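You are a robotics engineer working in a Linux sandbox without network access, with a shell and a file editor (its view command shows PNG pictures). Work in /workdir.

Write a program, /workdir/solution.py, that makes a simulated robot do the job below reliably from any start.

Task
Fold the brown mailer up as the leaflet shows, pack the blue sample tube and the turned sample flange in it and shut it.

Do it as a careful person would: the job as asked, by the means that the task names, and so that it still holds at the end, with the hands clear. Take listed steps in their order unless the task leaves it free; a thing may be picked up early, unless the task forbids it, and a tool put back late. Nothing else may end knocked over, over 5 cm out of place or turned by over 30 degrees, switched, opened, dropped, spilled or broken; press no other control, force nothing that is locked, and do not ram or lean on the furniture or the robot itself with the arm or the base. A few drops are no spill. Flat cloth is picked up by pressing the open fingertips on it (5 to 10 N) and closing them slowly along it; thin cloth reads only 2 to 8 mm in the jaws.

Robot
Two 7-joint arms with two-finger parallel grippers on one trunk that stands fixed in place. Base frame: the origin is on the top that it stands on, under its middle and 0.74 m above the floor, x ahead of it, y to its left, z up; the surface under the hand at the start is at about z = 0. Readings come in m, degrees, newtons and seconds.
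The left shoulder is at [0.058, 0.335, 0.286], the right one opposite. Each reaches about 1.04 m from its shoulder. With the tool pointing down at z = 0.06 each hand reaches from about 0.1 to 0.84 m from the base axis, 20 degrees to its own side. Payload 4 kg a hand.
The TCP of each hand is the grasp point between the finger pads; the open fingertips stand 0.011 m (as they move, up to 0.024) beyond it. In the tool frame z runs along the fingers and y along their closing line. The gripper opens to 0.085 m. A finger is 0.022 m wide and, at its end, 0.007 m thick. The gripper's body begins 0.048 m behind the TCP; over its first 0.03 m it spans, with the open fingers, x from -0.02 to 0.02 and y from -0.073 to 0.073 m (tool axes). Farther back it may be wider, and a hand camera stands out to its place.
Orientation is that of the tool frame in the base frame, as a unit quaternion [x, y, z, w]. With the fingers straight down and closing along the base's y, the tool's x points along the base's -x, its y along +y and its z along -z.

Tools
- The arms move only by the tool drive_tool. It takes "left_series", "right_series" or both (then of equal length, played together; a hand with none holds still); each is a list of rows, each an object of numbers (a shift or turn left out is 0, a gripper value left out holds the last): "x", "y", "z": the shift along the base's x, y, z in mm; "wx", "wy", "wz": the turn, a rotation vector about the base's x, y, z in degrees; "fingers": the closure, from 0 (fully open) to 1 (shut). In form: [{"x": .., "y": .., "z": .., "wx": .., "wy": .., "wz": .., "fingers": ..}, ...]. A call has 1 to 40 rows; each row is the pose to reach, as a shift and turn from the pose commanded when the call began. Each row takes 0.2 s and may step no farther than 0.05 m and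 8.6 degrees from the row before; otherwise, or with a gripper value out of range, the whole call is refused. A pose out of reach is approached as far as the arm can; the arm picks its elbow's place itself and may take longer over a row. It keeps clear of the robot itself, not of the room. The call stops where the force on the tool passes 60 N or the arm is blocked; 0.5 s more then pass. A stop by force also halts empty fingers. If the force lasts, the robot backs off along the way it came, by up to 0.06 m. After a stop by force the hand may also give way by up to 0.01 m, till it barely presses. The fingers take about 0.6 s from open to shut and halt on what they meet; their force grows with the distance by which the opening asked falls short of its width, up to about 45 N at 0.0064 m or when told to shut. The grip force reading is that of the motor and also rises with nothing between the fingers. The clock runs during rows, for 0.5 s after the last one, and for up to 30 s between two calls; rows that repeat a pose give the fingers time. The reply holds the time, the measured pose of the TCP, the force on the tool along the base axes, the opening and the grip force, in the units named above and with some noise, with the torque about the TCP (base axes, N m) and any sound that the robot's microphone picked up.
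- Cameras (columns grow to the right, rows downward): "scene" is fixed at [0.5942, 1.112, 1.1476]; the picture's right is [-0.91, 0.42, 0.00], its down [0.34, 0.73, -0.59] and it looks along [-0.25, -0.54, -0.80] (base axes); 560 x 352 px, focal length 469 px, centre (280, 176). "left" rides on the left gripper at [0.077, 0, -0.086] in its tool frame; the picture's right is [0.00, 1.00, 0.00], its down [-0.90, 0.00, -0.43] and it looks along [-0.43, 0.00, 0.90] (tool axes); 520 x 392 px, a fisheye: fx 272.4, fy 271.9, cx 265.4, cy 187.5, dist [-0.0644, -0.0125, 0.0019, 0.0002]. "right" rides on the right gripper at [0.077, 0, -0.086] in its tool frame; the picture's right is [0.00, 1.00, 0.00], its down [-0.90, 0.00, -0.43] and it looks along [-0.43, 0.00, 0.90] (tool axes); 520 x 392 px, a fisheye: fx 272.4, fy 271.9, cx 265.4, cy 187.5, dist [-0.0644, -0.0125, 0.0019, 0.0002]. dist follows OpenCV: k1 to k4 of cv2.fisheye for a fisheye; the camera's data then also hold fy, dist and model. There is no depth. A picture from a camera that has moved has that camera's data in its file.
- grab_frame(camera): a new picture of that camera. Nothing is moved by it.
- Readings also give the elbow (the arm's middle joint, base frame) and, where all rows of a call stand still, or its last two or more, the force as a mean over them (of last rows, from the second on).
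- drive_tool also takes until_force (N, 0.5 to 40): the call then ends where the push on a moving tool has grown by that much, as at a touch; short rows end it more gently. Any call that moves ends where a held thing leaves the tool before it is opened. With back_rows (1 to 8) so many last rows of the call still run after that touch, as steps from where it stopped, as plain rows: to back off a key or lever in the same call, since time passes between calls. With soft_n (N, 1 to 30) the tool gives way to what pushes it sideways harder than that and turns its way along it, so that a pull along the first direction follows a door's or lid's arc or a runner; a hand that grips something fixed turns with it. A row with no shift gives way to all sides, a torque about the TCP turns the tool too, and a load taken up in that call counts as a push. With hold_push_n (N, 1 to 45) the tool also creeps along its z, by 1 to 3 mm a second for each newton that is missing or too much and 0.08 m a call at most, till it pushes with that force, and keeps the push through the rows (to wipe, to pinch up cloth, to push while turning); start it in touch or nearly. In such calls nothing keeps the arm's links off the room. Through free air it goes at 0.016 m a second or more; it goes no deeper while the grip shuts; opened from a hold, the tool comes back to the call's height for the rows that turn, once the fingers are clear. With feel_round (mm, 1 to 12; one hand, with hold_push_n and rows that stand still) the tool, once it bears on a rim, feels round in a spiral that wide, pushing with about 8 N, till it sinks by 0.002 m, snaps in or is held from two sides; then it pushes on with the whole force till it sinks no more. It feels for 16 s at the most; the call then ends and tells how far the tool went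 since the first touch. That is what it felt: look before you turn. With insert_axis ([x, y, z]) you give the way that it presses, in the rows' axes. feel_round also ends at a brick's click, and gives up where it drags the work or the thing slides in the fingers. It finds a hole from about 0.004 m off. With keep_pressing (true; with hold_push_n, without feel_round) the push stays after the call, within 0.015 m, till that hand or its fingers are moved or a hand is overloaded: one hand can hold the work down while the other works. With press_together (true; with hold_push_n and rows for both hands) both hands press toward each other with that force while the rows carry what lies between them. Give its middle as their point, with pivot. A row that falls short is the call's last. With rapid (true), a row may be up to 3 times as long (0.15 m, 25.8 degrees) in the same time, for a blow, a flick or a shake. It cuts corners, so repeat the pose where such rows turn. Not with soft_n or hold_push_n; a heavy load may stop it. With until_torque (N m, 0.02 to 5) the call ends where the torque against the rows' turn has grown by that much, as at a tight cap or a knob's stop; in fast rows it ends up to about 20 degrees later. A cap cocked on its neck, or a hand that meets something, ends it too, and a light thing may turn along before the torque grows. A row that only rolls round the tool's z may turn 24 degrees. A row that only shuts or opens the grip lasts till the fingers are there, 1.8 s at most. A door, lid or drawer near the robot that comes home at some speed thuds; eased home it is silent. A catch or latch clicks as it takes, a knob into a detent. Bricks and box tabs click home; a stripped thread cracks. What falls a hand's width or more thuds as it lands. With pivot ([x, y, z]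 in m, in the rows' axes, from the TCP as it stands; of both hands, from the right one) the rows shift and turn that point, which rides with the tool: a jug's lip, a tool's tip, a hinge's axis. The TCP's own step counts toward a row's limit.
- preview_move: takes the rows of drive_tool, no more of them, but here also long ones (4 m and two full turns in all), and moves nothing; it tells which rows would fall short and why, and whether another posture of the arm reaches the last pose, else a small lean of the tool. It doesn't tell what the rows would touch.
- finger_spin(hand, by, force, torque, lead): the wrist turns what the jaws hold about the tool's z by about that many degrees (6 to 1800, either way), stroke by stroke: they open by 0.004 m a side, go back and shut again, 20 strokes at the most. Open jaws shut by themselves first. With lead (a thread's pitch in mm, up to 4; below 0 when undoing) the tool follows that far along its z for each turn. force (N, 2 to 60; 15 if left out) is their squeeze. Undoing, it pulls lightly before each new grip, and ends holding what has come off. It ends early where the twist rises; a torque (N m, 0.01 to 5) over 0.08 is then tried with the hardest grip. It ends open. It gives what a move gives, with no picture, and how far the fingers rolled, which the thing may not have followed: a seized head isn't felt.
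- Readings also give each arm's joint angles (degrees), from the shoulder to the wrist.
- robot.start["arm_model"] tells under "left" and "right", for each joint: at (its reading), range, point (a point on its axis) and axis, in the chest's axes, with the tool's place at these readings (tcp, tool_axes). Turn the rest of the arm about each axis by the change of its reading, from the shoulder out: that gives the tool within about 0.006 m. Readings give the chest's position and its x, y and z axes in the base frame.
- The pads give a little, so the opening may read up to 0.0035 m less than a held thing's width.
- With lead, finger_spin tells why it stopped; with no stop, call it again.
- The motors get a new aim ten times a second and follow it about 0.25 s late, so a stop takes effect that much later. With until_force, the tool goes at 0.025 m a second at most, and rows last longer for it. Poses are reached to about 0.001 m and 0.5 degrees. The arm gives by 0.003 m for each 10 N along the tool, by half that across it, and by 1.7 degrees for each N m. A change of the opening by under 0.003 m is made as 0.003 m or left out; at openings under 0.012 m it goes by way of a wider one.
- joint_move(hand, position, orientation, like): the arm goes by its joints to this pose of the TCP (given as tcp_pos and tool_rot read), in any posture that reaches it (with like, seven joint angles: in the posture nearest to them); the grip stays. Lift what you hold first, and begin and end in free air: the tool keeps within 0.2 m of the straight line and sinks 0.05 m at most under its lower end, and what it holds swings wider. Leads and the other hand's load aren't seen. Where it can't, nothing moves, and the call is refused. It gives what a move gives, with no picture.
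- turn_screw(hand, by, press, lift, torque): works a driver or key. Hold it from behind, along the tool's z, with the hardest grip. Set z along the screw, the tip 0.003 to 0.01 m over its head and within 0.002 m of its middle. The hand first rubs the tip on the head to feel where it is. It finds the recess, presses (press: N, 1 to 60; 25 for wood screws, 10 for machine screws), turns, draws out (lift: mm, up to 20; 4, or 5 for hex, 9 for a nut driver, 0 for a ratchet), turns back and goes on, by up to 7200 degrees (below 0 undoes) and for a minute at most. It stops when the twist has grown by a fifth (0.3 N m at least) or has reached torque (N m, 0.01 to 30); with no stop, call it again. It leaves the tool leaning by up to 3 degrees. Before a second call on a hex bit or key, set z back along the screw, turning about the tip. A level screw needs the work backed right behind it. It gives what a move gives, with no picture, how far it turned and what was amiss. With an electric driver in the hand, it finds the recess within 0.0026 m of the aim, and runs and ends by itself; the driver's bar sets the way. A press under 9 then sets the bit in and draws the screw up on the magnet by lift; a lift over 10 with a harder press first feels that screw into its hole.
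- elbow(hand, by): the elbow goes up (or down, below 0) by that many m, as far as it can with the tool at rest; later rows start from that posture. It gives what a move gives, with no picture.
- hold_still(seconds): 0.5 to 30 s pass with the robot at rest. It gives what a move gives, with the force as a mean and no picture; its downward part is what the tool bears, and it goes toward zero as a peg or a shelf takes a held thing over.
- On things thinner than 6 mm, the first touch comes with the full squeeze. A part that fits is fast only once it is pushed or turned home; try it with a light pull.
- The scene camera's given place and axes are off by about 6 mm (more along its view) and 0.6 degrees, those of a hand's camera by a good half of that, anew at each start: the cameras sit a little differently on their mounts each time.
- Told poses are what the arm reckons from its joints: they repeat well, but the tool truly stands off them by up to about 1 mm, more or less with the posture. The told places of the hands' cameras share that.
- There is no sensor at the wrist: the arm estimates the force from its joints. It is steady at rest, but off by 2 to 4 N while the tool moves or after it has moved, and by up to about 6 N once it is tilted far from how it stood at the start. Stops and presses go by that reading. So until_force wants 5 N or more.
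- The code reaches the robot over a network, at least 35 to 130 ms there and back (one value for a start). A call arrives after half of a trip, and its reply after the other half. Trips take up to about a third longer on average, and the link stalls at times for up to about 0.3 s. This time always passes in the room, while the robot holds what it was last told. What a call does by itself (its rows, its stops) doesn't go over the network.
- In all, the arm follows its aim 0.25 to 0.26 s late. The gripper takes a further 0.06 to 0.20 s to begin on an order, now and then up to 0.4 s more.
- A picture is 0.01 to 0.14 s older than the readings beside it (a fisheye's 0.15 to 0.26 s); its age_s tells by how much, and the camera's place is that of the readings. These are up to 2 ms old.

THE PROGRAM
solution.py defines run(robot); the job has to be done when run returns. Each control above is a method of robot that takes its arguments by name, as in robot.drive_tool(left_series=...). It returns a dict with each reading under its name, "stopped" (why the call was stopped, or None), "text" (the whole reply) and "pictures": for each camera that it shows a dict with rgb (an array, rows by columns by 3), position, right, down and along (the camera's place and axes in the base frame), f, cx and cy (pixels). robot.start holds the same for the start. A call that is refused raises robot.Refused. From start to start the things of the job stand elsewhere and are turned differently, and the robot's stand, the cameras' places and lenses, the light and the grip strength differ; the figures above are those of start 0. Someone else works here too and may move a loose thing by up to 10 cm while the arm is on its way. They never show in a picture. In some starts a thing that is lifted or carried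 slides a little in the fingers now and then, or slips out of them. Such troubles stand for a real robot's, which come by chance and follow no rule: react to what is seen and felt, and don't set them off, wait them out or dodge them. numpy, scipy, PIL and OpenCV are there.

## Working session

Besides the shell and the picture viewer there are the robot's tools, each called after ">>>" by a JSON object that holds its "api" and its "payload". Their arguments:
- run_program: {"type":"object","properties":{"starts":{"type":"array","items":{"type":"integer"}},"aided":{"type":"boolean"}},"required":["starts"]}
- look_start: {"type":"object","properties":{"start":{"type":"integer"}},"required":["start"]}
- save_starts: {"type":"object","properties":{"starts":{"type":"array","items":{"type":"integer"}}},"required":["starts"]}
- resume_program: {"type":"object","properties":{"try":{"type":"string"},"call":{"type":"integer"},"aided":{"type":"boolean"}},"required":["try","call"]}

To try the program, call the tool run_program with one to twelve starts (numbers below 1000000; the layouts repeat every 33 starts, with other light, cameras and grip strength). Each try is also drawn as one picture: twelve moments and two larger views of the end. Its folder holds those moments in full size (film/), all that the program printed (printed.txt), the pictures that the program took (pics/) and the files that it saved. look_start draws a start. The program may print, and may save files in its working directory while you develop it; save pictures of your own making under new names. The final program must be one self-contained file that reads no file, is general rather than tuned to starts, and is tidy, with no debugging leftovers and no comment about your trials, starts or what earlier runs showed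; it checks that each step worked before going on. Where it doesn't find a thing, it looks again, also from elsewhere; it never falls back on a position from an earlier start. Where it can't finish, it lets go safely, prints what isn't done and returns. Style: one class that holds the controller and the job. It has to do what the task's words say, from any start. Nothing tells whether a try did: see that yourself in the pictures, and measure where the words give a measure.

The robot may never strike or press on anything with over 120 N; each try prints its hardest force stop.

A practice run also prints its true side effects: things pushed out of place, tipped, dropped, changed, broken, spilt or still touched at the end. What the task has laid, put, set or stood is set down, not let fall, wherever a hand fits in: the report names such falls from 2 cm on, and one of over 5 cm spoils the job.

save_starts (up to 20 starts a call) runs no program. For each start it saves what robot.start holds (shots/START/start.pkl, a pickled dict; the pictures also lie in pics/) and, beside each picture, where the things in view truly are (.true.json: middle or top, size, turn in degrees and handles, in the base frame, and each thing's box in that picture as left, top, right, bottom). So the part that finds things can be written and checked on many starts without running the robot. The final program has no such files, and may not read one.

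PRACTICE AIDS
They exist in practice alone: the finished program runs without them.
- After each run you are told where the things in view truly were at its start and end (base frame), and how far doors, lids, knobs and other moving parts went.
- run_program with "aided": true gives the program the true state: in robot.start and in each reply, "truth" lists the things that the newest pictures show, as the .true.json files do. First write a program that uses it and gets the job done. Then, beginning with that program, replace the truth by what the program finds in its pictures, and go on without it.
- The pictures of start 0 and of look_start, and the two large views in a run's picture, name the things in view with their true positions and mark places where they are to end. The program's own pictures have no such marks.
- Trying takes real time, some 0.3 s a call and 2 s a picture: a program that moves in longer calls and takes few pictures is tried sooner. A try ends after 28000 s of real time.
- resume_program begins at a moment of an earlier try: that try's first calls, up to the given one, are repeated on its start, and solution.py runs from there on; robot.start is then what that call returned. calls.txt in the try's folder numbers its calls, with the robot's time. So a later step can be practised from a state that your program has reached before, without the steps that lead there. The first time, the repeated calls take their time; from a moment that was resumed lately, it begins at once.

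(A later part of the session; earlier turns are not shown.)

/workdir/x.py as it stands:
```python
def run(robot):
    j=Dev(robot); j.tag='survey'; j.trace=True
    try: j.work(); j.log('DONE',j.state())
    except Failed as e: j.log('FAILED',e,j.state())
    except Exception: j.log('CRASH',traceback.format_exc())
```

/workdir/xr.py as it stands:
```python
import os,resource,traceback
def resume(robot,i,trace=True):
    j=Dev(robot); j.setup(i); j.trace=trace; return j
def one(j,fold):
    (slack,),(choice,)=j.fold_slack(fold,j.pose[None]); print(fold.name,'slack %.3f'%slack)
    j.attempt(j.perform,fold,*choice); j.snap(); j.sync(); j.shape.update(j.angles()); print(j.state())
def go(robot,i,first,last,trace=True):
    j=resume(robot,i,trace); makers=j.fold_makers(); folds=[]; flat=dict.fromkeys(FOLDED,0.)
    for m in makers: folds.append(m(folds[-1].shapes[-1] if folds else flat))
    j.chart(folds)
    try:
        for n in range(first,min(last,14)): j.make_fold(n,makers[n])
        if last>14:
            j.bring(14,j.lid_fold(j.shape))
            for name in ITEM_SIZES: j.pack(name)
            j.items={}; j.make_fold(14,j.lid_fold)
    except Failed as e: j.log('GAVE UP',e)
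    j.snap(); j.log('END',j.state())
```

```bash
cd /workdir; ls; wc -l src/*.py dev.py xr.py x.py
```

```text
base.py
build.py
cam.py
dev.py
dev_off.py
draw.py
e.py
fake.py
job.py
kin.py
lay.py
lib.py
mont.py
off.py
p1.py
p2.py
p3.py
p4.py
p5.py
p6.py
p7.py
p8.py
pics
prof
rec.py
runs
shots
sim.py
solution.py
src
start0
sub.py
t0.py
t1.py
t10.py
t11.py
t12.py
t13.py
t14.py
t15.py
t16.py
t17.py
t18.py
t2.py
t3.py
t4.py
t5.py
t6.py
t7.py
t8.py
t9.py
tables.json
tbl.py
v
x.py
xr.py
   307 src/a_head.py
   363 src/b_arm.py
   275 src/c_fold.py
   110 src/d_do.py
   375 src/e_plan.py
   155 src/f_items.py
   158 src/g_see.py
    76 src/h_find.py
    88 src/i_fit.py
    48 src/j_job.py
   113 dev.py
    18 xr.py
     5 x.py
  2091 total
```

```bash
cd /workdir; cat src/a_head.py src/b_arm.py
```

```text
"""Fold a roll-end mailer from its flat blank, pack a tube and a flange in it and shut it.

World lengths are in metres. Everything about the mailer is in millimetres in its own frame:
the origin is on the table under the middle of its floor, x runs along the front wall and
y points to the lid. Angles are in degrees unless they are joint angles.
"""
import re
from collections import namedtuple
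from functools import cache, partial

import cv2
import numpy as np
from scipy import ndimage, optimize, sparse
from scipy.sparse.csgraph import dijkstra
from scipy.spatial import cKDTree
from scipy.spatial.transform import Rotation

HANDS = ("left", "right")
OTHER = {"left": "right", "right": "left"}
UP = np.array([0.0, 0.0, 1.0])
GAZE = np.array([0.0, -0.26, 0.966])  # middle of what the fingers leave free of a picture, in the camera's axes
OPEN = 85.0  # widest gap of the fingers, mm
CARD = 3.0  # thickness of the card, mm
ITEM_SIZES = {"tube": (0.045, 0.013), "flange": (0.0, 0.027)}  # half length of the core, and radius round it
ITEM_WIDTHS = {"tube": 19.0, "flange": 52.0}  # mm
SPARE = 22.0  # how much wider than a thing the fingers open to take it, mm
GRID, GRID_STEP = (25, 45, 36), 0.03  # mailer poses that the planner weighs: depth, length, turn
TABLE_CELLS = np.moveaxis(np.mgrid[-50:51, -80:81, 0:1][..., 0], 0, -1) / 100  # a map of the table, in its frame
REGRIP = 25.0  # cost of one more grip or push, in seconds
ITEM_COST = 50.0  # cost of putting a thing aside
FOLDED = {"front": 90, "back": 90, "lid": 90, "tuck": 90, **{
    name + mark: 90 for name in ("front ear", "back ear", "outer", "top", "inner", "wing") for mark in "+-"}}
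LOCKED = {side: {"front": 88, "back": 88, **{name + mark: 90 for name in ("front ear", "back ear", "outer", "top", "inner")}}
          for side, mark in ((1, "+"), (-1, "-"))}

# A fingertip pose in the mailer's frame. pace is in mm per row, then is what follows on arrival.
Key = namedtuple("Key", "tip rot gap pace then give", defaults=(0.0, 20.0, None, None))
# One two-handed fold: alternative lists of keys for the working hand, the mailer's shapes on the
# way, where the other hand may hold it and how hard, the least angles that creases must keep,
# and the force with which the hold pushes sideways against the stroke.
Fold = namedtuple("Fold", "name strokes shapes holds force least brace", defaults=((0, 0),))
# Over the grid of poses: a fold's slack and the slack for moving the mailer before it; the
# footprints of the fold and of the mailer before it.
Stage = namedtuple("Stage", "slack free busy covered")
# A move of the flat blank: a hand, its key and the direction in which it pushes an edge (None if it
# rubs on top); the poses of the blank on the way, and those with which the key goes.
Push = namedtuple("Push", "hand key inward way track")
Policy = namedtuple("Policy", "here moved onward")


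class Failed(Exception):
    """A step did not work."""


def mirrored(points):
    return [(-x, y) for x, y in reversed(points)]


def blank_panels():
    """name: (parent, point on the crease, crease axis, outline on the flat blank)."""
    notch = [(10 * np.cos(a), -121.5 + 10 * np.sin(a)) for a in np.linspace(np.pi, 0, 5)]
    tuck = [(86.5, 236.4), (86.5, 271), (85, 278), (81.5, 284.5), (74.5, 290), (65, 292.5)]
    panels = {
        "floor": (None, (0, 0), (1, 0), [(-103.2, -59), (103.2, -59), (103.2, 59), (-103.2, 59)]),
        "front": ("floor", (0, -59), (-1, 0),
                  [(-100, -59), (-100, -121.5)] + notch + [(100, -121.5), (100, -59)]),
        "back": ("floor", (0, 59), (1, 0), [(-100, 59), (100, 59), (100, 122), (-100, 122)]),
        "lid": ("back", (0, 122), (1, 0), [(-92, 122), (92, 122), (92, 236.4), (-92, 236.4)]),
        "tuck": ("lid", (0, 236.4), (1, 0), tuck + mirrored(tuck)),
    }
    ear = [(100, 61.7), (150.5, 61.7), (154.5, 65.5), (154.5, 103), (129.5, 117.3), (100, 119)]
    tab = [(233, 19), (235, 20), (235, 41), (233, 42), (233, 53), (173.1, 55.2)]
    inner = [(x, -y) for x, y in reversed(tab)] + tab
    wing = [(92, 124), (100, 125.5), (109.5, 129.7), (118, 136), (128.5, 147), (137, 158), (145.3, 172),
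            (145.3, 210.5), (92, 229.5)]
    for side, mark in ((1, "+"), (-1, "-")):
        for name, parent, crease, outline in (
                ("front ear", "front", 100, [(x, -y) for x, y in reversed(ear)]),
                ("back ear", "back", 100, ear),
                ("outer", "floor", 103.2, [(103.2, -59), (166.3, -59), (166.3, 59), (103.2, 59)]),
                ("top", "outer" + mark, 166.3, [(166.3, -55.2), (173.1, -55.2), (173.1, 55.2), (166.3, 55.2)]),
                ("inner", "top" + mark, 173.1, inner),
                ("wing", "lid", 92, wing)):
            panels[name + mark] = (parent, (side * crease, 0), (0, -side),
                                   outline if side > 0 else mirrored(outline))
    return {name: (parent, np.array([*point, CARD / 2]), np.array([*axis, 0.0]), np.array(outline, float))
            for name, (parent, point, axis, outline) in panels.items()}


PANELS = blank_panels()


def unit(vector):
    vector = np.asarray(vector, float)
    return vector / np.linalg.norm(vector, axis=-1, keepdims=True)


def turn(axis, degrees):
    return Rotation.from_rotvec(np.asarray(axis, float) * np.radians(degrees)).as_matrix()


def spin(angle, first=0, second=1):
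    """Rotation matrices that turn one coordinate axis toward another by angles in radians."""
    angle = np.asarray(angle, float)
    rot = np.zeros(angle.shape + (3, 3)) + np.eye(3)
    rot[..., first, first] = rot[..., second, second] = np.cos(angle)
    rot[..., second, first] = np.sin(angle)
    rot[..., first, second] = -np.sin(angle)
    return rot


def wrap(angle):
    return (angle + np.pi) % (2 * np.pi) - np.pi


def heading(degrees):
    return np.array([np.cos(np.radians(degrees)), np.sin(np.radians(degrees))])


def attitude(camera, lean=(0, 0)):
    """Tool axes with the fingers down, the camera to one side and the wrist leaning toward x and y."""
    along = -unit([*np.tan(np.radians(lean)), 1.0])
    side = np.array([*camera, 0.0])
    side = unit(side - along * (side @ along))
    return np.column_stack([side, np.cross(along, side), along])


def tip_reach(gap):
    """How far the fingertips stand beyond the TCP at a gap, both in mm."""
    return np.sqrt(57.5 ** 2 - (np.asarray(gap) / 2 - 5.7) ** 2) - 33.0


def panel_frames(shape):
    """Rotation and shift that take each panel from the flat blank to a shape (crease angles by name)."""
    frames = {None: (np.eye(3), np.zeros(3))}
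    for name, (parent, point, axis, _) in PANELS.items():
        rot, shift = frames[parent]
        bend = turn(axis, shape.get(name, 0.0))
        frames[name] = (rot @ bend, shift + rot @ (point - bend @ point))
    return frames


def rim_points(outline, spacing):
    """Evenly spaced points round an outline, and its outward normals there."""
    points, normals = [], []
    for start, end in zip(outline, np.roll(outline, -1, axis=0)):
        count = max(1, round(np.linalg.norm(end - start) / spacing))
        points.append(start + np.outer((np.arange(count) + 0.5) / count, end - start))
        normals.append(np.tile(unit([end[1] - start[1], start[0] - end[0]]), (count, 1)))
    return np.vstack(points), np.vstack(normals)


RIMS = {name: np.array([np.pad(rim_points(panel[3], 5)[0], ((0, 0), (0, 1)), constant_values=height) for height in (0, CARD)])
        for name, panel in PANELS.items()}  # points round each panel on its two faces
RIM_ENDS = np.cumsum([rim.shape[1] for rim in RIMS.values()])
RIM_NEXT, RIM_LAST = (np.concatenate([np.roll(part, shift) for part in np.split(np.arange(RIM_ENDS[-1]), RIM_ENDS[:-1])])
                      for shift in (-1, 1))
RIM_NORMALS = np.vstack([rim_points(panel[3], 5)[1] for panel in PANELS.values()])
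RIM_SMOOTH = (RIM_NORMALS[RIM_NEXT] * RIM_NORMALS[RIM_LAST]).sum(-1) > 0.8


@cache
def panel_points(name, spacing, filled):
    """Points on the rim of a panel of the flat blank and, if filled, all over it."""
    outline = PANELS[name][3]
    flat = np.vstack([outline, rim_points(outline, spacing)[0]])
    if filled:
        low, high = outline.min(0), outline.max(0)
        grid = np.mgrid[low[0]:high[0]:spacing, low[1]:high[1]:spacing].reshape(2, -1).T
        contour = outline.astype(np.float32)
        flat = np.vstack([flat] + [p for p in grid if cv2.pointPolygonTest(contour, tuple(p), False) > 0])
    return np.column_stack([flat, np.full(len(flat), CARD / 2)])


def card_points(shape, spacing, filled=True):
    """Points on the mailer in a shape, in its own frame, in metres."""
    frames = panel_frames(shape)
    cloud = np.vstack([panel_points(name, spacing, filled) @ frames[name][0].T + frames[name][1] for name in PANELS])
    return cloud[np.unique(np.round(cloud / (0.6 * spacing)), axis=0, return_index=True)[1]] / 1000


def hand_balls(gap):
    """Spheres that cover a hand: centres in the tool frame and radii, in metres."""
    tip = float(tip_reach(gap))
    balls = [(0, side * y, z, r) for side in (1, -1) for y, z, r in (
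        (gap / 2 + 4, tip - 10, 11), (gap / 2 + 7, tip - 29, 14), (gap / 2 + 14, tip - 49, 19),
        (42 + gap / 8, -62, 21))]
    balls += [(0, 0, -80, 36), (0, 0, -115, 42), (0, 0, -160, 44), (0, 0, -210, 45), (0, 0, -260, 46),
              (0, 0, -309, 56), (76, 0, -102, 27), (52, 24, -176, 28), (52, -24, -176, 28)]
    balls = np.array(balls) / 1000
    return balls[:, :3], balls[:, 3]


def placed(pose, points):
    """Points of a thing's own frame in the world, for one pose (x, y, yaw) or many."""
    pose = np.asarray(pose, float)
    return points @ np.swapaxes(spin(pose[..., 2]), -1, -2) + (pose * [1, 1, 0])[..., None, :]


def local(pose, points):
    """World points in the frame of a thing at a pose (x, y, yaw)."""
    return (points - np.array([pose[0], pose[1], 0.0])) @ spin(pose[2])


def tool_pose(pose, key):
    """TCP position and tool axes in the world for a key, with the mailer at one pose or many."""
    tcp = (np.asarray(key.tip, float) - key.rot[:, 2] * tip_reach(key.gap)) / 1000
    return placed(pose, tcp[None])[..., 0, :], spin(np.asarray(pose)[..., 2]) @ key.rot


def ball_gap(first, first_radii, second, second_radii):
    """Least distance between two sets of spheres."""
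    square = ((first ** 2).sum(-1)[..., :, None] + (second ** 2).sum(-1)[..., None, :]
              - 2 * first @ np.swapaxes(second, -1, -2))
    return (np.sqrt(np.maximum(square, 0)) - first_radii[:, None] - second_radii).min((-1, -2))


def duration(turns):
    """Roughly the seconds that an arm needs for turns of its six joints."""
    return (np.abs(turns) * [2.2, 2.2, 2.2, 1.7, 1.7, 1.7]).max(-1)


def composed(pose, step):
    """Poses after steps that are given in the frames of those poses."""
    cos, sin = np.cos(pose[..., 2]), np.sin(pose[..., 2])
    return pose + np.stack([cos * step[..., 0] - sin * step[..., 1], sin * step[..., 0] + cos * step[..., 1],
                            step[..., 2] + 0 * cos], axis=-1)


def between(first, second, spacing=0.012):
    """Poses of the mailer on the straight way from one pose to another."""
    step = np.r_[second[:2] - first[:2], wrap(second[2] - first[2])]
    return first + np.outer(np.linspace(0, 1, 2 + int(np.linalg.norm(step * [1, 1, 0.25]) / spacing)), step)


def key_balls(key):
    """The spheres of a hand at a key, in the mailer's frame."""
    position, rot = tool_pose(np.zeros(3), key)
    centres, radii = hand_balls(key.gap)
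    return position + centres @ rot.T, radii


def raised(key, height):
    """The key lifted so that the lowest corner of the fingertips is at a height over it."""
    return key._replace(tip=np.asarray(key.tip) + (height + 11 * abs(key.rot[2, 0])) * UP)


def withdrawn(key, distance):
    """The key drawn back along the fingers."""
    return key._replace(tip=np.asarray(key.tip) - distance * key.rot[:, 2], pace=20.0, then=None)


def told_place(picture):
    """Position and axes (right, down, along) of a picture's camera."""
    return np.array(picture["position"], float), np.column_stack([picture[axis] for axis in ("right", "down", "along")])


def project(picture, points):
    """Pixel positions of world points in a picture."""
    x, y, z = np.moveaxis((points - picture["position"]) @ picture["axes"], -1, 0)
    radius = np.hypot(x, y) + 1e-9
    angle = np.minimum(np.arctan2(radius, z), 1.4)
    if picture.get("model") == "fisheye":
        spread = angle * np.polyval([*picture["dist"][::-1], 1], angle ** 2)
    else:
        spread = np.tan(angle)
    return np.stack([picture["cx"] + picture["f"] * spread * x / radius,
                     picture["cy"] + picture.get("fy", picture["f"]) * spread * y / radius], axis=-1)


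def rays(picture, stride):
    """Directions, in the camera's axes, of the middles of square blocks of pixels."""
    rows, columns = np.indices(np.array(picture["rgb"].shape[:2]) // stride) * stride + (stride - 1) / 2
    x, y = (columns - picture["cx"]) / picture["f"], (rows - picture["cy"]) / picture.get("fy", picture["f"])
    if picture.get("model") != "fisheye":
        return unit(np.dstack([x, y, np.ones_like(x)]))
    spread, angles = np.hypot(x, y) + 1e-9, np.linspace(0, 1.45, 60)
    angle = np.interp(spread, angles * np.polyval([*picture["dist"][::-1], 1], angles ** 2), angles)
    return np.dstack([np.sin(angle) * x / spread, np.sin(angle) * y / spread, np.cos(angle)])


def hidden(origin, directions, centres, radii):
    """Which rays from an origin meet any of some spheres that do not hold the origin."""
    offsets = centres - origin[..., None, :]
    square = (offsets ** 2).sum(-1) - radii ** 2
    return (directions @ np.swapaxes(offsets, -1, -2) > np.sqrt(np.where(square > 0, square, np.inf))[..., None, :]).any(-1)


def sampled(image, pixels):
    """Values of an image between its pixels, zero outside it."""
    return ndimage.map_coordinates(image, np.moveaxis(pixels[..., ::-1], -1, 0), order=1)


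def lattice(spans, steps):
    """All combinations of evenly spaced numbers, each from minus to plus its span."""
    axes = [np.arange(-int(span / step), int(span / step) + 1) * step for span, step in zip(spans, steps)]
    return np.stack(np.meshgrid(*axes, indexing="ij"), axis=-1).reshape(-1, len(axes))


def box_rim(half_x, half_y, height, spacing):
    """Points round a level rectangle."""
    flat = rim_points(np.array([(-1, -1), (1, -1), (1, 1), (-1, 1)]) * [half_x, half_y], spacing)[0]
    return np.column_stack([flat, np.full(len(flat), height)])


def circle(radius, height, count=24):
    return np.array([(*(radius * heading(angle)), height) for angle in np.arange(count) * 360 / count])
class MailerJob:
    """The controller of the two arms and the job that they do."""

    def __init__(self, robot):
        self.robot = robot
        self.reading = robot.start
        self.random = np.random.default_rng(0)
        self.aim = {hand: self.measured(hand) for hand in HANDS}
< truncated lines 316-407 >
...rn np.minimum.reduce([distance, 0.39 - x, np.maximum(0.33 - x, height - 0.1),
                                  np.hypot(small, np.maximum(height - 0.075, 0)) - 0.01])

    @staticmethod
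    def post_distance(points, x, y, height):
        return np.sqrt((points[..., 0] - x) ** 2 + (points[..., 1] - y) ** 2
                       + np.maximum(points[..., 2] - height, 0) ** 2)

    def trunk_distance(self, points):
        """Distance of points from the camera mast and the columns of the arms."""
        distance = np.minimum(self.post_distance(points, -0.015, 0, 1.0) - 0.04,
                              self.post_distance(points, 0.015, 0, 0.08) - 0.07)
        for x, y, z in self.shoulder.values():
            distance = np.minimum(distance, self.post_distance(points, x, y, z) - 0.06)
        return distance

    def item_distance(self, points, items=None):
        """Distance of points from the things to pack."""
        distance = np.ones(points.shape[:-1])
        for name, pose in (self.items if items is None else items).items():
            half, radius = ITEM_SIZES[name]
            x, y, z = np.moveaxis(local(pose, points), -1, 0)
            distance = np.minimum(distance, np.sqrt(np.maximum(np.abs(x) - half, 0) ** 2 + y ** 2
                                                    + np.maximum(z - 0.01, 0) ** 2) - radius)
        return distance

    def table_margin(self, points):
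        """How far points lie inside the table's edges."""
        return ([0.4, 0.7] - np.abs(local(self.table, points)[..., :2])).min(-1)

    def arm_clearance(self, balls, radii):
        """Clearance of an arm's spheres from the room and the trunk."""
        return np.minimum((self.room_distance(balls) - radii).min(-1),
                          (self.trunk_distance(balls[..., :-3, :]) - radii[:-3]).min(-1))

    def reach(self, hand, position, rot, gap):
        """Joint angles, slack and spheres of an arm at tool poses."""
        angles, slack = self.joints(hand, position, rot)
        balls, radii = self.arm_balls(hand, position, rot, self.forward(hand, angles)[2], gap)
        return angles, np.minimum(slack, self.arm_clearance(balls, radii) - 0.01), balls, radii

    # ---- Motion

    def call(self, control, **arguments):
        try:
            self.reading = getattr(self.robot, control)(**arguments)
        except self.robot.Refused as refusal:
            raise Failed(f"the robot refused a move ({refusal})") from refusal
        self.sounds += [line for line in self.reading["text"].splitlines() if "click" in line.lower()]
        return self.reading

    def drive(self, ways, **options):
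        """Lead hands through lists of (position, axes, gap, metres per row); False if stopped short."""
        rows = {hand: [] for hand in ways}
        last = {hand: (*self.aim[hand], self.gap[hand]) for hand in ways}
        for goals in zip(*ways.values()):
            turns = [Rotation.from_matrix(goal[1] @ last[hand][1].T).as_rotvec()
                     for hand, goal in zip(ways, goals)]
            count = max(max(np.linalg.norm(goal[0] - last[hand][0]) / goal[3], np.linalg.norm(rotvec) / 0.145,
                            abs(goal[2] - last[hand][2]) / (2000 * goal[3]))
                        for hand, goal, rotvec in zip(ways, goals, turns))
            count = max(1, int(np.ceil(count - 1e-6)))
            for hand, (position, rot, gap, _), rotvec in zip(ways, goals, turns):
                start, start_rot, start_gap = last[hand]
                for share in np.arange(1, count + 1) / count:
                    rows[hand].append((start + (position - start) * share,
                                       Rotation.from_rotvec(rotvec * share).as_matrix() @ start_rot,
                                       start_gap + (gap - start_gap) * share))
                last[hand] = (position, rot, gap)
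        while any(rows.values()):
            size = min(self.chunk_size(hand, rows[hand]) for hand in rows)
            stop = self.call("drive_tool", **options, **{
                hand + "_series": [self.row(hand, *goal) for goal in rows[hand][:size]] for hand in rows})["stopped"]
            if stop:
                rows = {hand: rows.get(hand, [(*self.aim[hand], self.gap[hand])] * max(map(len, rows.values())))
                        for hand in {*rows, self.holder} - {None}}
                self.aim = {hand: self.measured(hand) for hand in HANDS}
                if "left the tool" not in stop or self.load is not None:
                    return False
                size = min(int(re.search(r"\d+", stop).group()), len(rows[next(iter(ways))]) - 1)
                self.gap.update({hand: rows[hand][size][2] for hand in rows})
                return self.drive({hand: [(*goal, 0.049) for goal in rows[hand][size:]] for hand in rows}, **options)
            for hand in rows:
                self.aim[hand], self.gap[hand] = rows[hand][:size][-1][:2], rows[hand][:size][-1][2]
            rows = {hand: rows[hand][size:] for hand in rows}
        return True

    def chunk_size(self, hand, rows):
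        """How many rows fit in one call; their turn from its start must stay short of a half turn."""
        for index, (_, rot, _) in enumerate(rows[:40]):
            if np.trace(rot @ self.aim[hand][1].T) < -0.9:
                return index
        return 40

    def row(self, hand, position, rot, gap):
        shift = (position - self.aim[hand][0]) * 1000
        rotvec = Rotation.from_matrix(rot @ self.aim[hand][1].T).as_rotvec(degrees=True)
        values = [*shift, *rotvec, np.clip(1 - gap / OPEN, 0, 1)]
        return dict(zip(("x", "y", "z", "wx", "wy", "wz", "fingers"), map(float, values)))

    def opening(self, hand):
        return self.reading[hand + "_opening"] * 1000

    def force(self, hand):
        return np.array(self.reading[hand + "_wrist_force"], float)

    def move(self, hand, position=None, rot=None, gap=None, pace=0.04, **options):
        goal = (self.aim[hand][0] if position is None else position, self.aim[hand][1] if rot is None else rot,
                self.gap[hand] if gap is None else gap, pace)
        return self.drive({hand: [goal]}, **options)

    def settle(self, hand):
        """In free air: take up any difference between where the hand is and where it was sent."""
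        position, rot = self.aim[hand]
        for _ in range(3):
            found, found_rot = self.measured(hand)
            if np.linalg.norm(found - position) < 0.002 and np.trace(found_rot @ rot.T) > 2.9995:
                return
            self.aim[hand] = (found, found_rot)
            self.move(hand, position, rot)
        self.aim[hand] = self.measured(hand)
        raise Failed(f"the {hand} hand does not get where it is sent")

    def straighten(self, hand):
        """In free air: bring an elbow that has swung sideways back over the line from shoulder to wrist."""
        angles = self.joints(hand, *self.aim[hand])[0]
        if np.linalg.norm(self.forward(hand, angles)[2] - self.reading[hand + "_elbow"]) > 0.04:
            self.call("elbow", hand=hand, by=0.3)
        if abs(self.reading[hand + "_joint angles"][2]) > 50 and self.aim[hand][0][2] > 0.2:
            pan, lift, bend, twist, flex, roll = np.degrees(angles)
            side = 1 if hand == "left" else -1
            self.call("joint_move", hand=hand, position=list(map(float, self.aim[hand][0])),
                      orientation=list(map(float, Rotation.from_matrix(self.aim[hand][1]).as_quat())),
                      like=list(map(float, (-side * pan, lift, 0, bend, side * twist, flex, side * roll))))

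    def free_space(self, hand, gap):
        """A function that gives the clearance of an arm at joint angles from everything around it.

        Till the table has been surveyed, the hand stays above the height of what may stand on it.
        """
        card = cKDTree(placed(self.pose, card_points(self.shape, 12))) if self.pose is not None else None
        other = self.present_balls(OTHER[hand])

        def clearance(angles):
            position, rot, elbow = self.forward(hand, angles)
            balls, radii = self.arm_balls(hand, position, rot, elbow, gap)
            if self.load is not None and self.load[0] == hand:
                balls = np.concatenate([position[:, None] + self.load[1] @ np.swapaxes(rot, -1, -2), balls], axis=1)
                radii = np.r_[self.load[2], radii]
            near = np.minimum(self.item_distance(balls), balls[..., 2])
            if card is None:
                near[:, :9] -= 0.28
            else:
                near = np.minimum(near, card.query(balls, distance_upper_bound=0.15)[0])
            return np.minimum.reduce([(near - radii).min(-1), self.arm_clearance(balls, radii) - 0.005,
                                      ball_gap(balls, radii, *other) - 0.015,
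                                      self.joint_slack(hand, angles) + 0.02])
        return clearance

    def route(self, hand, goal, clearance):
        """A list of joint angles that leads to a goal with room to spare, or None."""
        start = self.posture(hand)
        ends = np.array([start, goal])
        allowed = np.minimum(clearance(ends) - 0.002, 0.02)
        weight = np.array([0.6, 0.6, 0.5, 0.3, 0.35, 0.1])

        def passable(first, second):
            count = 2 + int(np.abs((second - first) * weight).sum() / 0.012)
            angles = np.linspace(first, second, count)
            away = np.abs((angles[:, None] - ends) * weight).sum(-1)
            return (clearance(angles) >= np.minimum((allowed + 0.1 * away).min(-1), 0.02)).all()

        def lifted(angles, height):
            position, rot, _ = self.forward(hand, angles)
            return angles + wrap(self.joints(hand, position + height * UP, rot)[0] - angles)

        paths = [np.array([start, lifted(start, a), lifted(goal, b), goal])
                 for a in (0, 0.05, 0.12, 0.2, 0.3) for b in (0, 0.05, 0.12, 0.2, 0.3)]
        for path in sorted(paths, key=lambda path: duration(np.diff(path, axis=0)).sum()):
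            if all(passable(a, b) for a, b in zip(path, path[1:])):
                return path
        trees = [([start], [0]), ([goal], [0])]
        for attempt in range(900):
            aim = start + (goal - start) * self.random.uniform() + self.random.normal(size=6) * [.7, .4, .4, .5, .5, .7]
            tips = {}
            for side in (attempt % 2, 1 - attempt % 2):
                nodes, parents = trees[side]
                distance = np.abs((np.array(nodes) - aim) * weight).sum(-1)
                parent = distance.argmin()
                if not tips:
                    aim = nodes[parent] + (aim - nodes[parent]) * min(1, 0.15 / distance[parent])
                if not passable(nodes[parent], aim):
                    break
                nodes.append(aim)
                parents.append(parent)
                tips[side] = [len(nodes) - 1]
                while tips[side][-1]:
                    tips[side].append(parents[tips[side][-1]])
            if len(tips) == 2:
                nodes = [trees[0][0][i] for i in tips[0][::-1]] + [trees[1][0][i] for i in tips[1][1:]]
                path = [0]
                while path[-1] < len(nodes) - 1:
                    path.append(next(i for i in range(len(nodes) - 1, path[-1], -1)
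                                     if i == path[-1] + 1 or passable(nodes[path[-1]], nodes[i])))
                return np.array(nodes)[path]
        return None

    def travel(self, hand, position, rot, gap=None, insist=True):
        """Bring a hand through free air to a pose, moving the other one aside if it is free and in the way."""
        gap = self.gap[hand] if gap is None else gap
        goal = self.joints(hand, position, rot)[0]
        path = self.route(hand, goal, self.free_space(hand, max(gap, self.gap[hand])))
        if path is None and insist and self.holder is None:
            self.park(OTHER[hand], self.reach(hand, position, rot, gap)[2:], wide=True)
            path = self.route(hand, goal, self.free_space(hand, max(gap, self.gap[hand])))
        if path is None:
            raise Failed(f"no free way for the {hand} hand")
        way, last = [], self.aim[hand]
        angles = np.vstack([np.linspace(a, b, 2 + int(np.abs(b - a).max() / 0.01))[1:]
                            for a, b in zip(path, path[1:])])
        poses = list(zip(*self.forward(hand, angles)[:2]))
        for this, following in zip(poses, poses[1:]):
            if np.linalg.norm(following[0] - last[0]) > 0.045 or np.trace(following[1] @ last[1].T) < 2.98:
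                way.append((*this, gap, 0.049))
                last = this
        way.append((position, rot, gap, 0.049))
        for part in np.array_split(np.arange(len(way)), 1 + len(way) // 22):
            if not self.drive({hand: way[part[0]:part[-1] + 1]}):
                raise Failed(f"the {hand} hand met something on its way")
            self.straighten(hand)
        self.settle(hand)

    def travel_to_best(self, hand, positions, rots, costs, gap=None):
        """Bring a hand to the cheapest of some poses to which there is a free way."""
        gap = self.gap[hand] if gap is None else gap
        clearance = self.free_space(hand, max(gap, self.gap[hand]))
        for index in np.argsort(costs)[:4]:
            if np.isfinite(costs[index]) and self.route(
                    hand, self.joints(hand, positions[index], rots[index])[0], clearance) is not None:
                self.travel(hand, positions[index], rots[index], gap, insist=False)
                return True
        return False

    def travel_costs(self, hand, positions, rots):
        """Seconds to each of some poses; endless where a pose is out of reach or cramped."""
        angles, slack = self.joints(hand, positions, rots)
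        good = np.flatnonzero(slack > 0.02)
        good = good[self.free_space(hand, OPEN)(angles[good]) > 0.03]
        costs = np.full(len(angles), np.inf)
        costs[good] = duration(angles[good] - self.posture(hand))
        return costs

    def park(self, hand, avoid, wide=False):
        """Take a hand up and out of the way of some spheres; if wide, far over to its own side."""
        pan, radius, height, roll = (lattice((2.4, 0.06, 0.06, 2), (0.2, 0.06, 0.06, 0.5)) + [0, 0.34, 0.33, 0]).T
        positions = self.shoulder[hand] * [1, 1, 0] + radius[:, None] * spin(pan)[..., 0] + height[:, None] * UP
        rots = spin(pan - roll) @ attitude((1, 0))
        balls, radii = self.reach(hand, positions, rots, self.gap[hand])[2:]
        distance, nearest = cKDTree(avoid[0]).query(balls)
        room = (distance - radii - avoid[1][nearest]).min(-1)
        costs = (self.travel_costs(hand, positions, rots) + 60 * np.maximum(0.12 - room, 0)
                 + (8 if wide else 1) * np.abs(pan - (1 if hand == "left" else -1)))
        if not self.travel_to_best(hand, positions, rots, costs):
            raise Failed(f"the {hand} hand cannot get out of the way")
```

```bash
cd /workdir; sed -n 1,104p src/b_arm.py
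```

```text
class MailerJob:
    """The controller of the two arms and the job that they do."""

    def __init__(self, robot):
        self.robot = robot
        self.reading = robot.start
        self.random = np.random.default_rng(0)
        self.aim = {hand: self.measured(hand) for hand in HANDS}
        self.gap = {hand: OPEN for hand in HANDS}
        self.shoulder, self.links, self.eye = {}, {}, {}
        for hand in HANDS:
            model = robot.start["arm_model"][hand]
            points = np.array(model["point"] + [model["tcp"]]) + robot.start["chest position"]
            self.shoulder[hand] = np.array([points[0, 0], points[0, 1], points[1, 2]])
            self.links[hand] = np.linalg.norm(np.diff(points[1::2], axis=0), axis=1)
            (position, rot), (place, axes) = self.aim[hand], told_place(robot.start["pictures"][hand])
            self.eye[hand] = ((place - position) @ rot, rot.T @ axes)  # the hand's camera in the tool frame
        self.table = None  # pose of the table top
        self.leaflet = None  # pose of the leaflet's stand
        self.clutter = np.ones(TABLE_CELLS.shape[:2])  # over the table: distance from things that are not of the job
        self.items = {}  # poses of the things to pack that still lie on the table
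        self.pose = None  # pose of the mailer
        self.shape = dict.fromkeys(FOLDED, 0.0)  # its crease angles
        self.holder = None  # the hand that holds the mailer
        self.load = None  # the hand that carries a thing, and the thing's spheres in its tool frame
        self.sounds = []
        self.hold_lists = {}
        self.casts = {}  # each camera's tint of the grey mat
        self.mounts = {camera: np.zeros(6) for camera in (*HANDS, "scene")}  # how each sits off its told place

    # ---- Arm model: the elbow stays above the line from shoulder to wrist.

    def measured(self, hand):
        return (np.array(self.reading[hand + "_tcp_pos"], float),
                Rotation.from_quat(self.reading[hand + "_tool_rot"]).as_matrix())

    def joints(self, hand, position, rot):
        """Six joint angles that reach tool poses, and the slack left to reach and joint limits."""
        upper, fore, tool = self.links[hand]
        wrist = position - tool * rot[..., 2] - self.shoulder[hand]
        distance = np.linalg.norm(wrist, axis=-1)
        pan = np.arctan2(wrist[..., 1], wrist[..., 0])
        bend = np.arccos(np.clip((distance ** 2 - upper ** 2 - fore ** 2) / (2 * upper * fore), -1, 1))
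        lift = (np.arccos(wrist[..., 2] / distance)
                - np.arctan2(fore * np.sin(bend), upper + fore * np.cos(bend)))
        rest = np.swapaxes(spin(pan) @ spin(lift + bend, 2, 0), -1, -2) @ (rot * [-1, -1, 1])
        angles = np.stack([pan, lift, bend, np.arctan2(rest[..., 1, 2], rest[..., 0, 2]),
                           np.arccos(np.clip(rest[..., 2, 2], -1, 1)),
                           np.arctan2(rest[..., 2, 1], -rest[..., 2, 0])], axis=-1)
        return angles, np.minimum(self.joint_slack(hand, angles), np.minimum(distance - 0.25, 0.722 - distance))

    def posture(self, hand):
        """The joint angles at which an arm stands."""
        angles = self.joints(hand, *self.aim[hand])[0]
        roll = np.radians(self.reading[hand + "_joint angles"][6]) * (1 if hand == "left" else -1)
        return np.r_[angles[:5], roll + wrap(angles[5] - roll)]

    def joint_slack(self, hand, angles):
        """Distance from the joints' limits; the wrist also keeps in front of the mast and off the shoulder's axis."""
        least, most = (-100, 150) if hand == "left" else (-150, 100)
        low, high = np.radians([[least, -40, 10, -140, 14, -170], [most, 100, 146, 140, 113, 170]])
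        radius = np.sin(np.cumsum(angles[..., 1:3], axis=-1)) @ self.links[hand][:2]
        return np.minimum((np.minimum(angles - low, high - angles) * [0.3, 0.3, 1.0, 0.3, 0.3, 0.2]).min(-1),
                          radius - 0.2)

    def forward(self, hand, angles):
        """TCP position, tool axes and elbow for six joint angles."""
        upper, fore, tool = self.links[hand]
        pan, lift, bend, twist, flex, roll = np.moveaxis(angles, -1, 0)
        elbow = self.shoulder[hand] + upper * (spin(pan) @ spin(lift, 2, 0))[..., 2]
        forearm = spin(pan) @ spin(lift + bend, 2, 0)
        rot = forearm @ spin(twist) @ spin(flex, 2, 0) @ spin(roll) * [-1, -1, 1]
        return elbow + fore * forearm[..., 2] + tool * rot[..., 2], rot, elbow

    def arm_balls(self, hand, position, rot, elbow, gap):
        """Spheres that cover the hand, the forearm and the upper arm."""
        centres, radii = hand_balls(gap)
        wrist = position - self.links[hand][2] * rot[..., 2]
        limbs = [wrist + (elbow - wrist) * share for share in (0.25, 0.5, 0.75, 1.0)]
        limbs += [elbow + (self.shoulder[hand] - elbow) * share for share in (0.2, 0.4, 0.6)]
        return (np.concatenate([position[..., None, :] + centres @ np.swapaxes(rot, -1, -2),
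                                np.stack(limbs, axis=-2)], axis=-2),
                np.r_[radii, 0.05, 0.05, 0.055, 0.07, 0.055, 0.055, 0.055])

    def present_balls(self, hand):
        return self.arm_balls(hand, *self.measured(hand), np.array(self.reading[hand + "_elbow"]), self.gap[hand])

    # ---- Room model

    def room_distance(self, points):
        """Distance of points from the leaflet, the window and rail behind the table, and small things."""
        along, depth, height = np.moveaxis(local(self.leaflet, points), -1, 0)
        profile = np.maximum(np.maximum(0.453 * height - 0.891 * (depth + 0.0965), height - 0.265),
                             0.976 * (depth - 0.0965) + 0.216 * height)
        beyond = np.abs(along) - 0.21
        distance = (np.hypot(np.maximum(profile, 0), np.maximum(beyond, 0))
                    + np.minimum(np.maximum(profile, beyond), 0))
        x, y, _ = np.moveaxis(local(self.table, points), -1, 0)
        small = self.clutter[np.clip(x * 100 + 50.5, 0, 100).astype(int), np.clip(y * 100 + 80.5, 0, 160).astype(int)]
        return np.minimum.reduce([distance, 0.39 - x, np.maximum(0.33 - x, height - 0.1),
                                  np.hypot(small, np.maximum(height - 0.075, 0)) - 0.01])

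    @staticmethod
    def post_distance(points, x, y, height):
```

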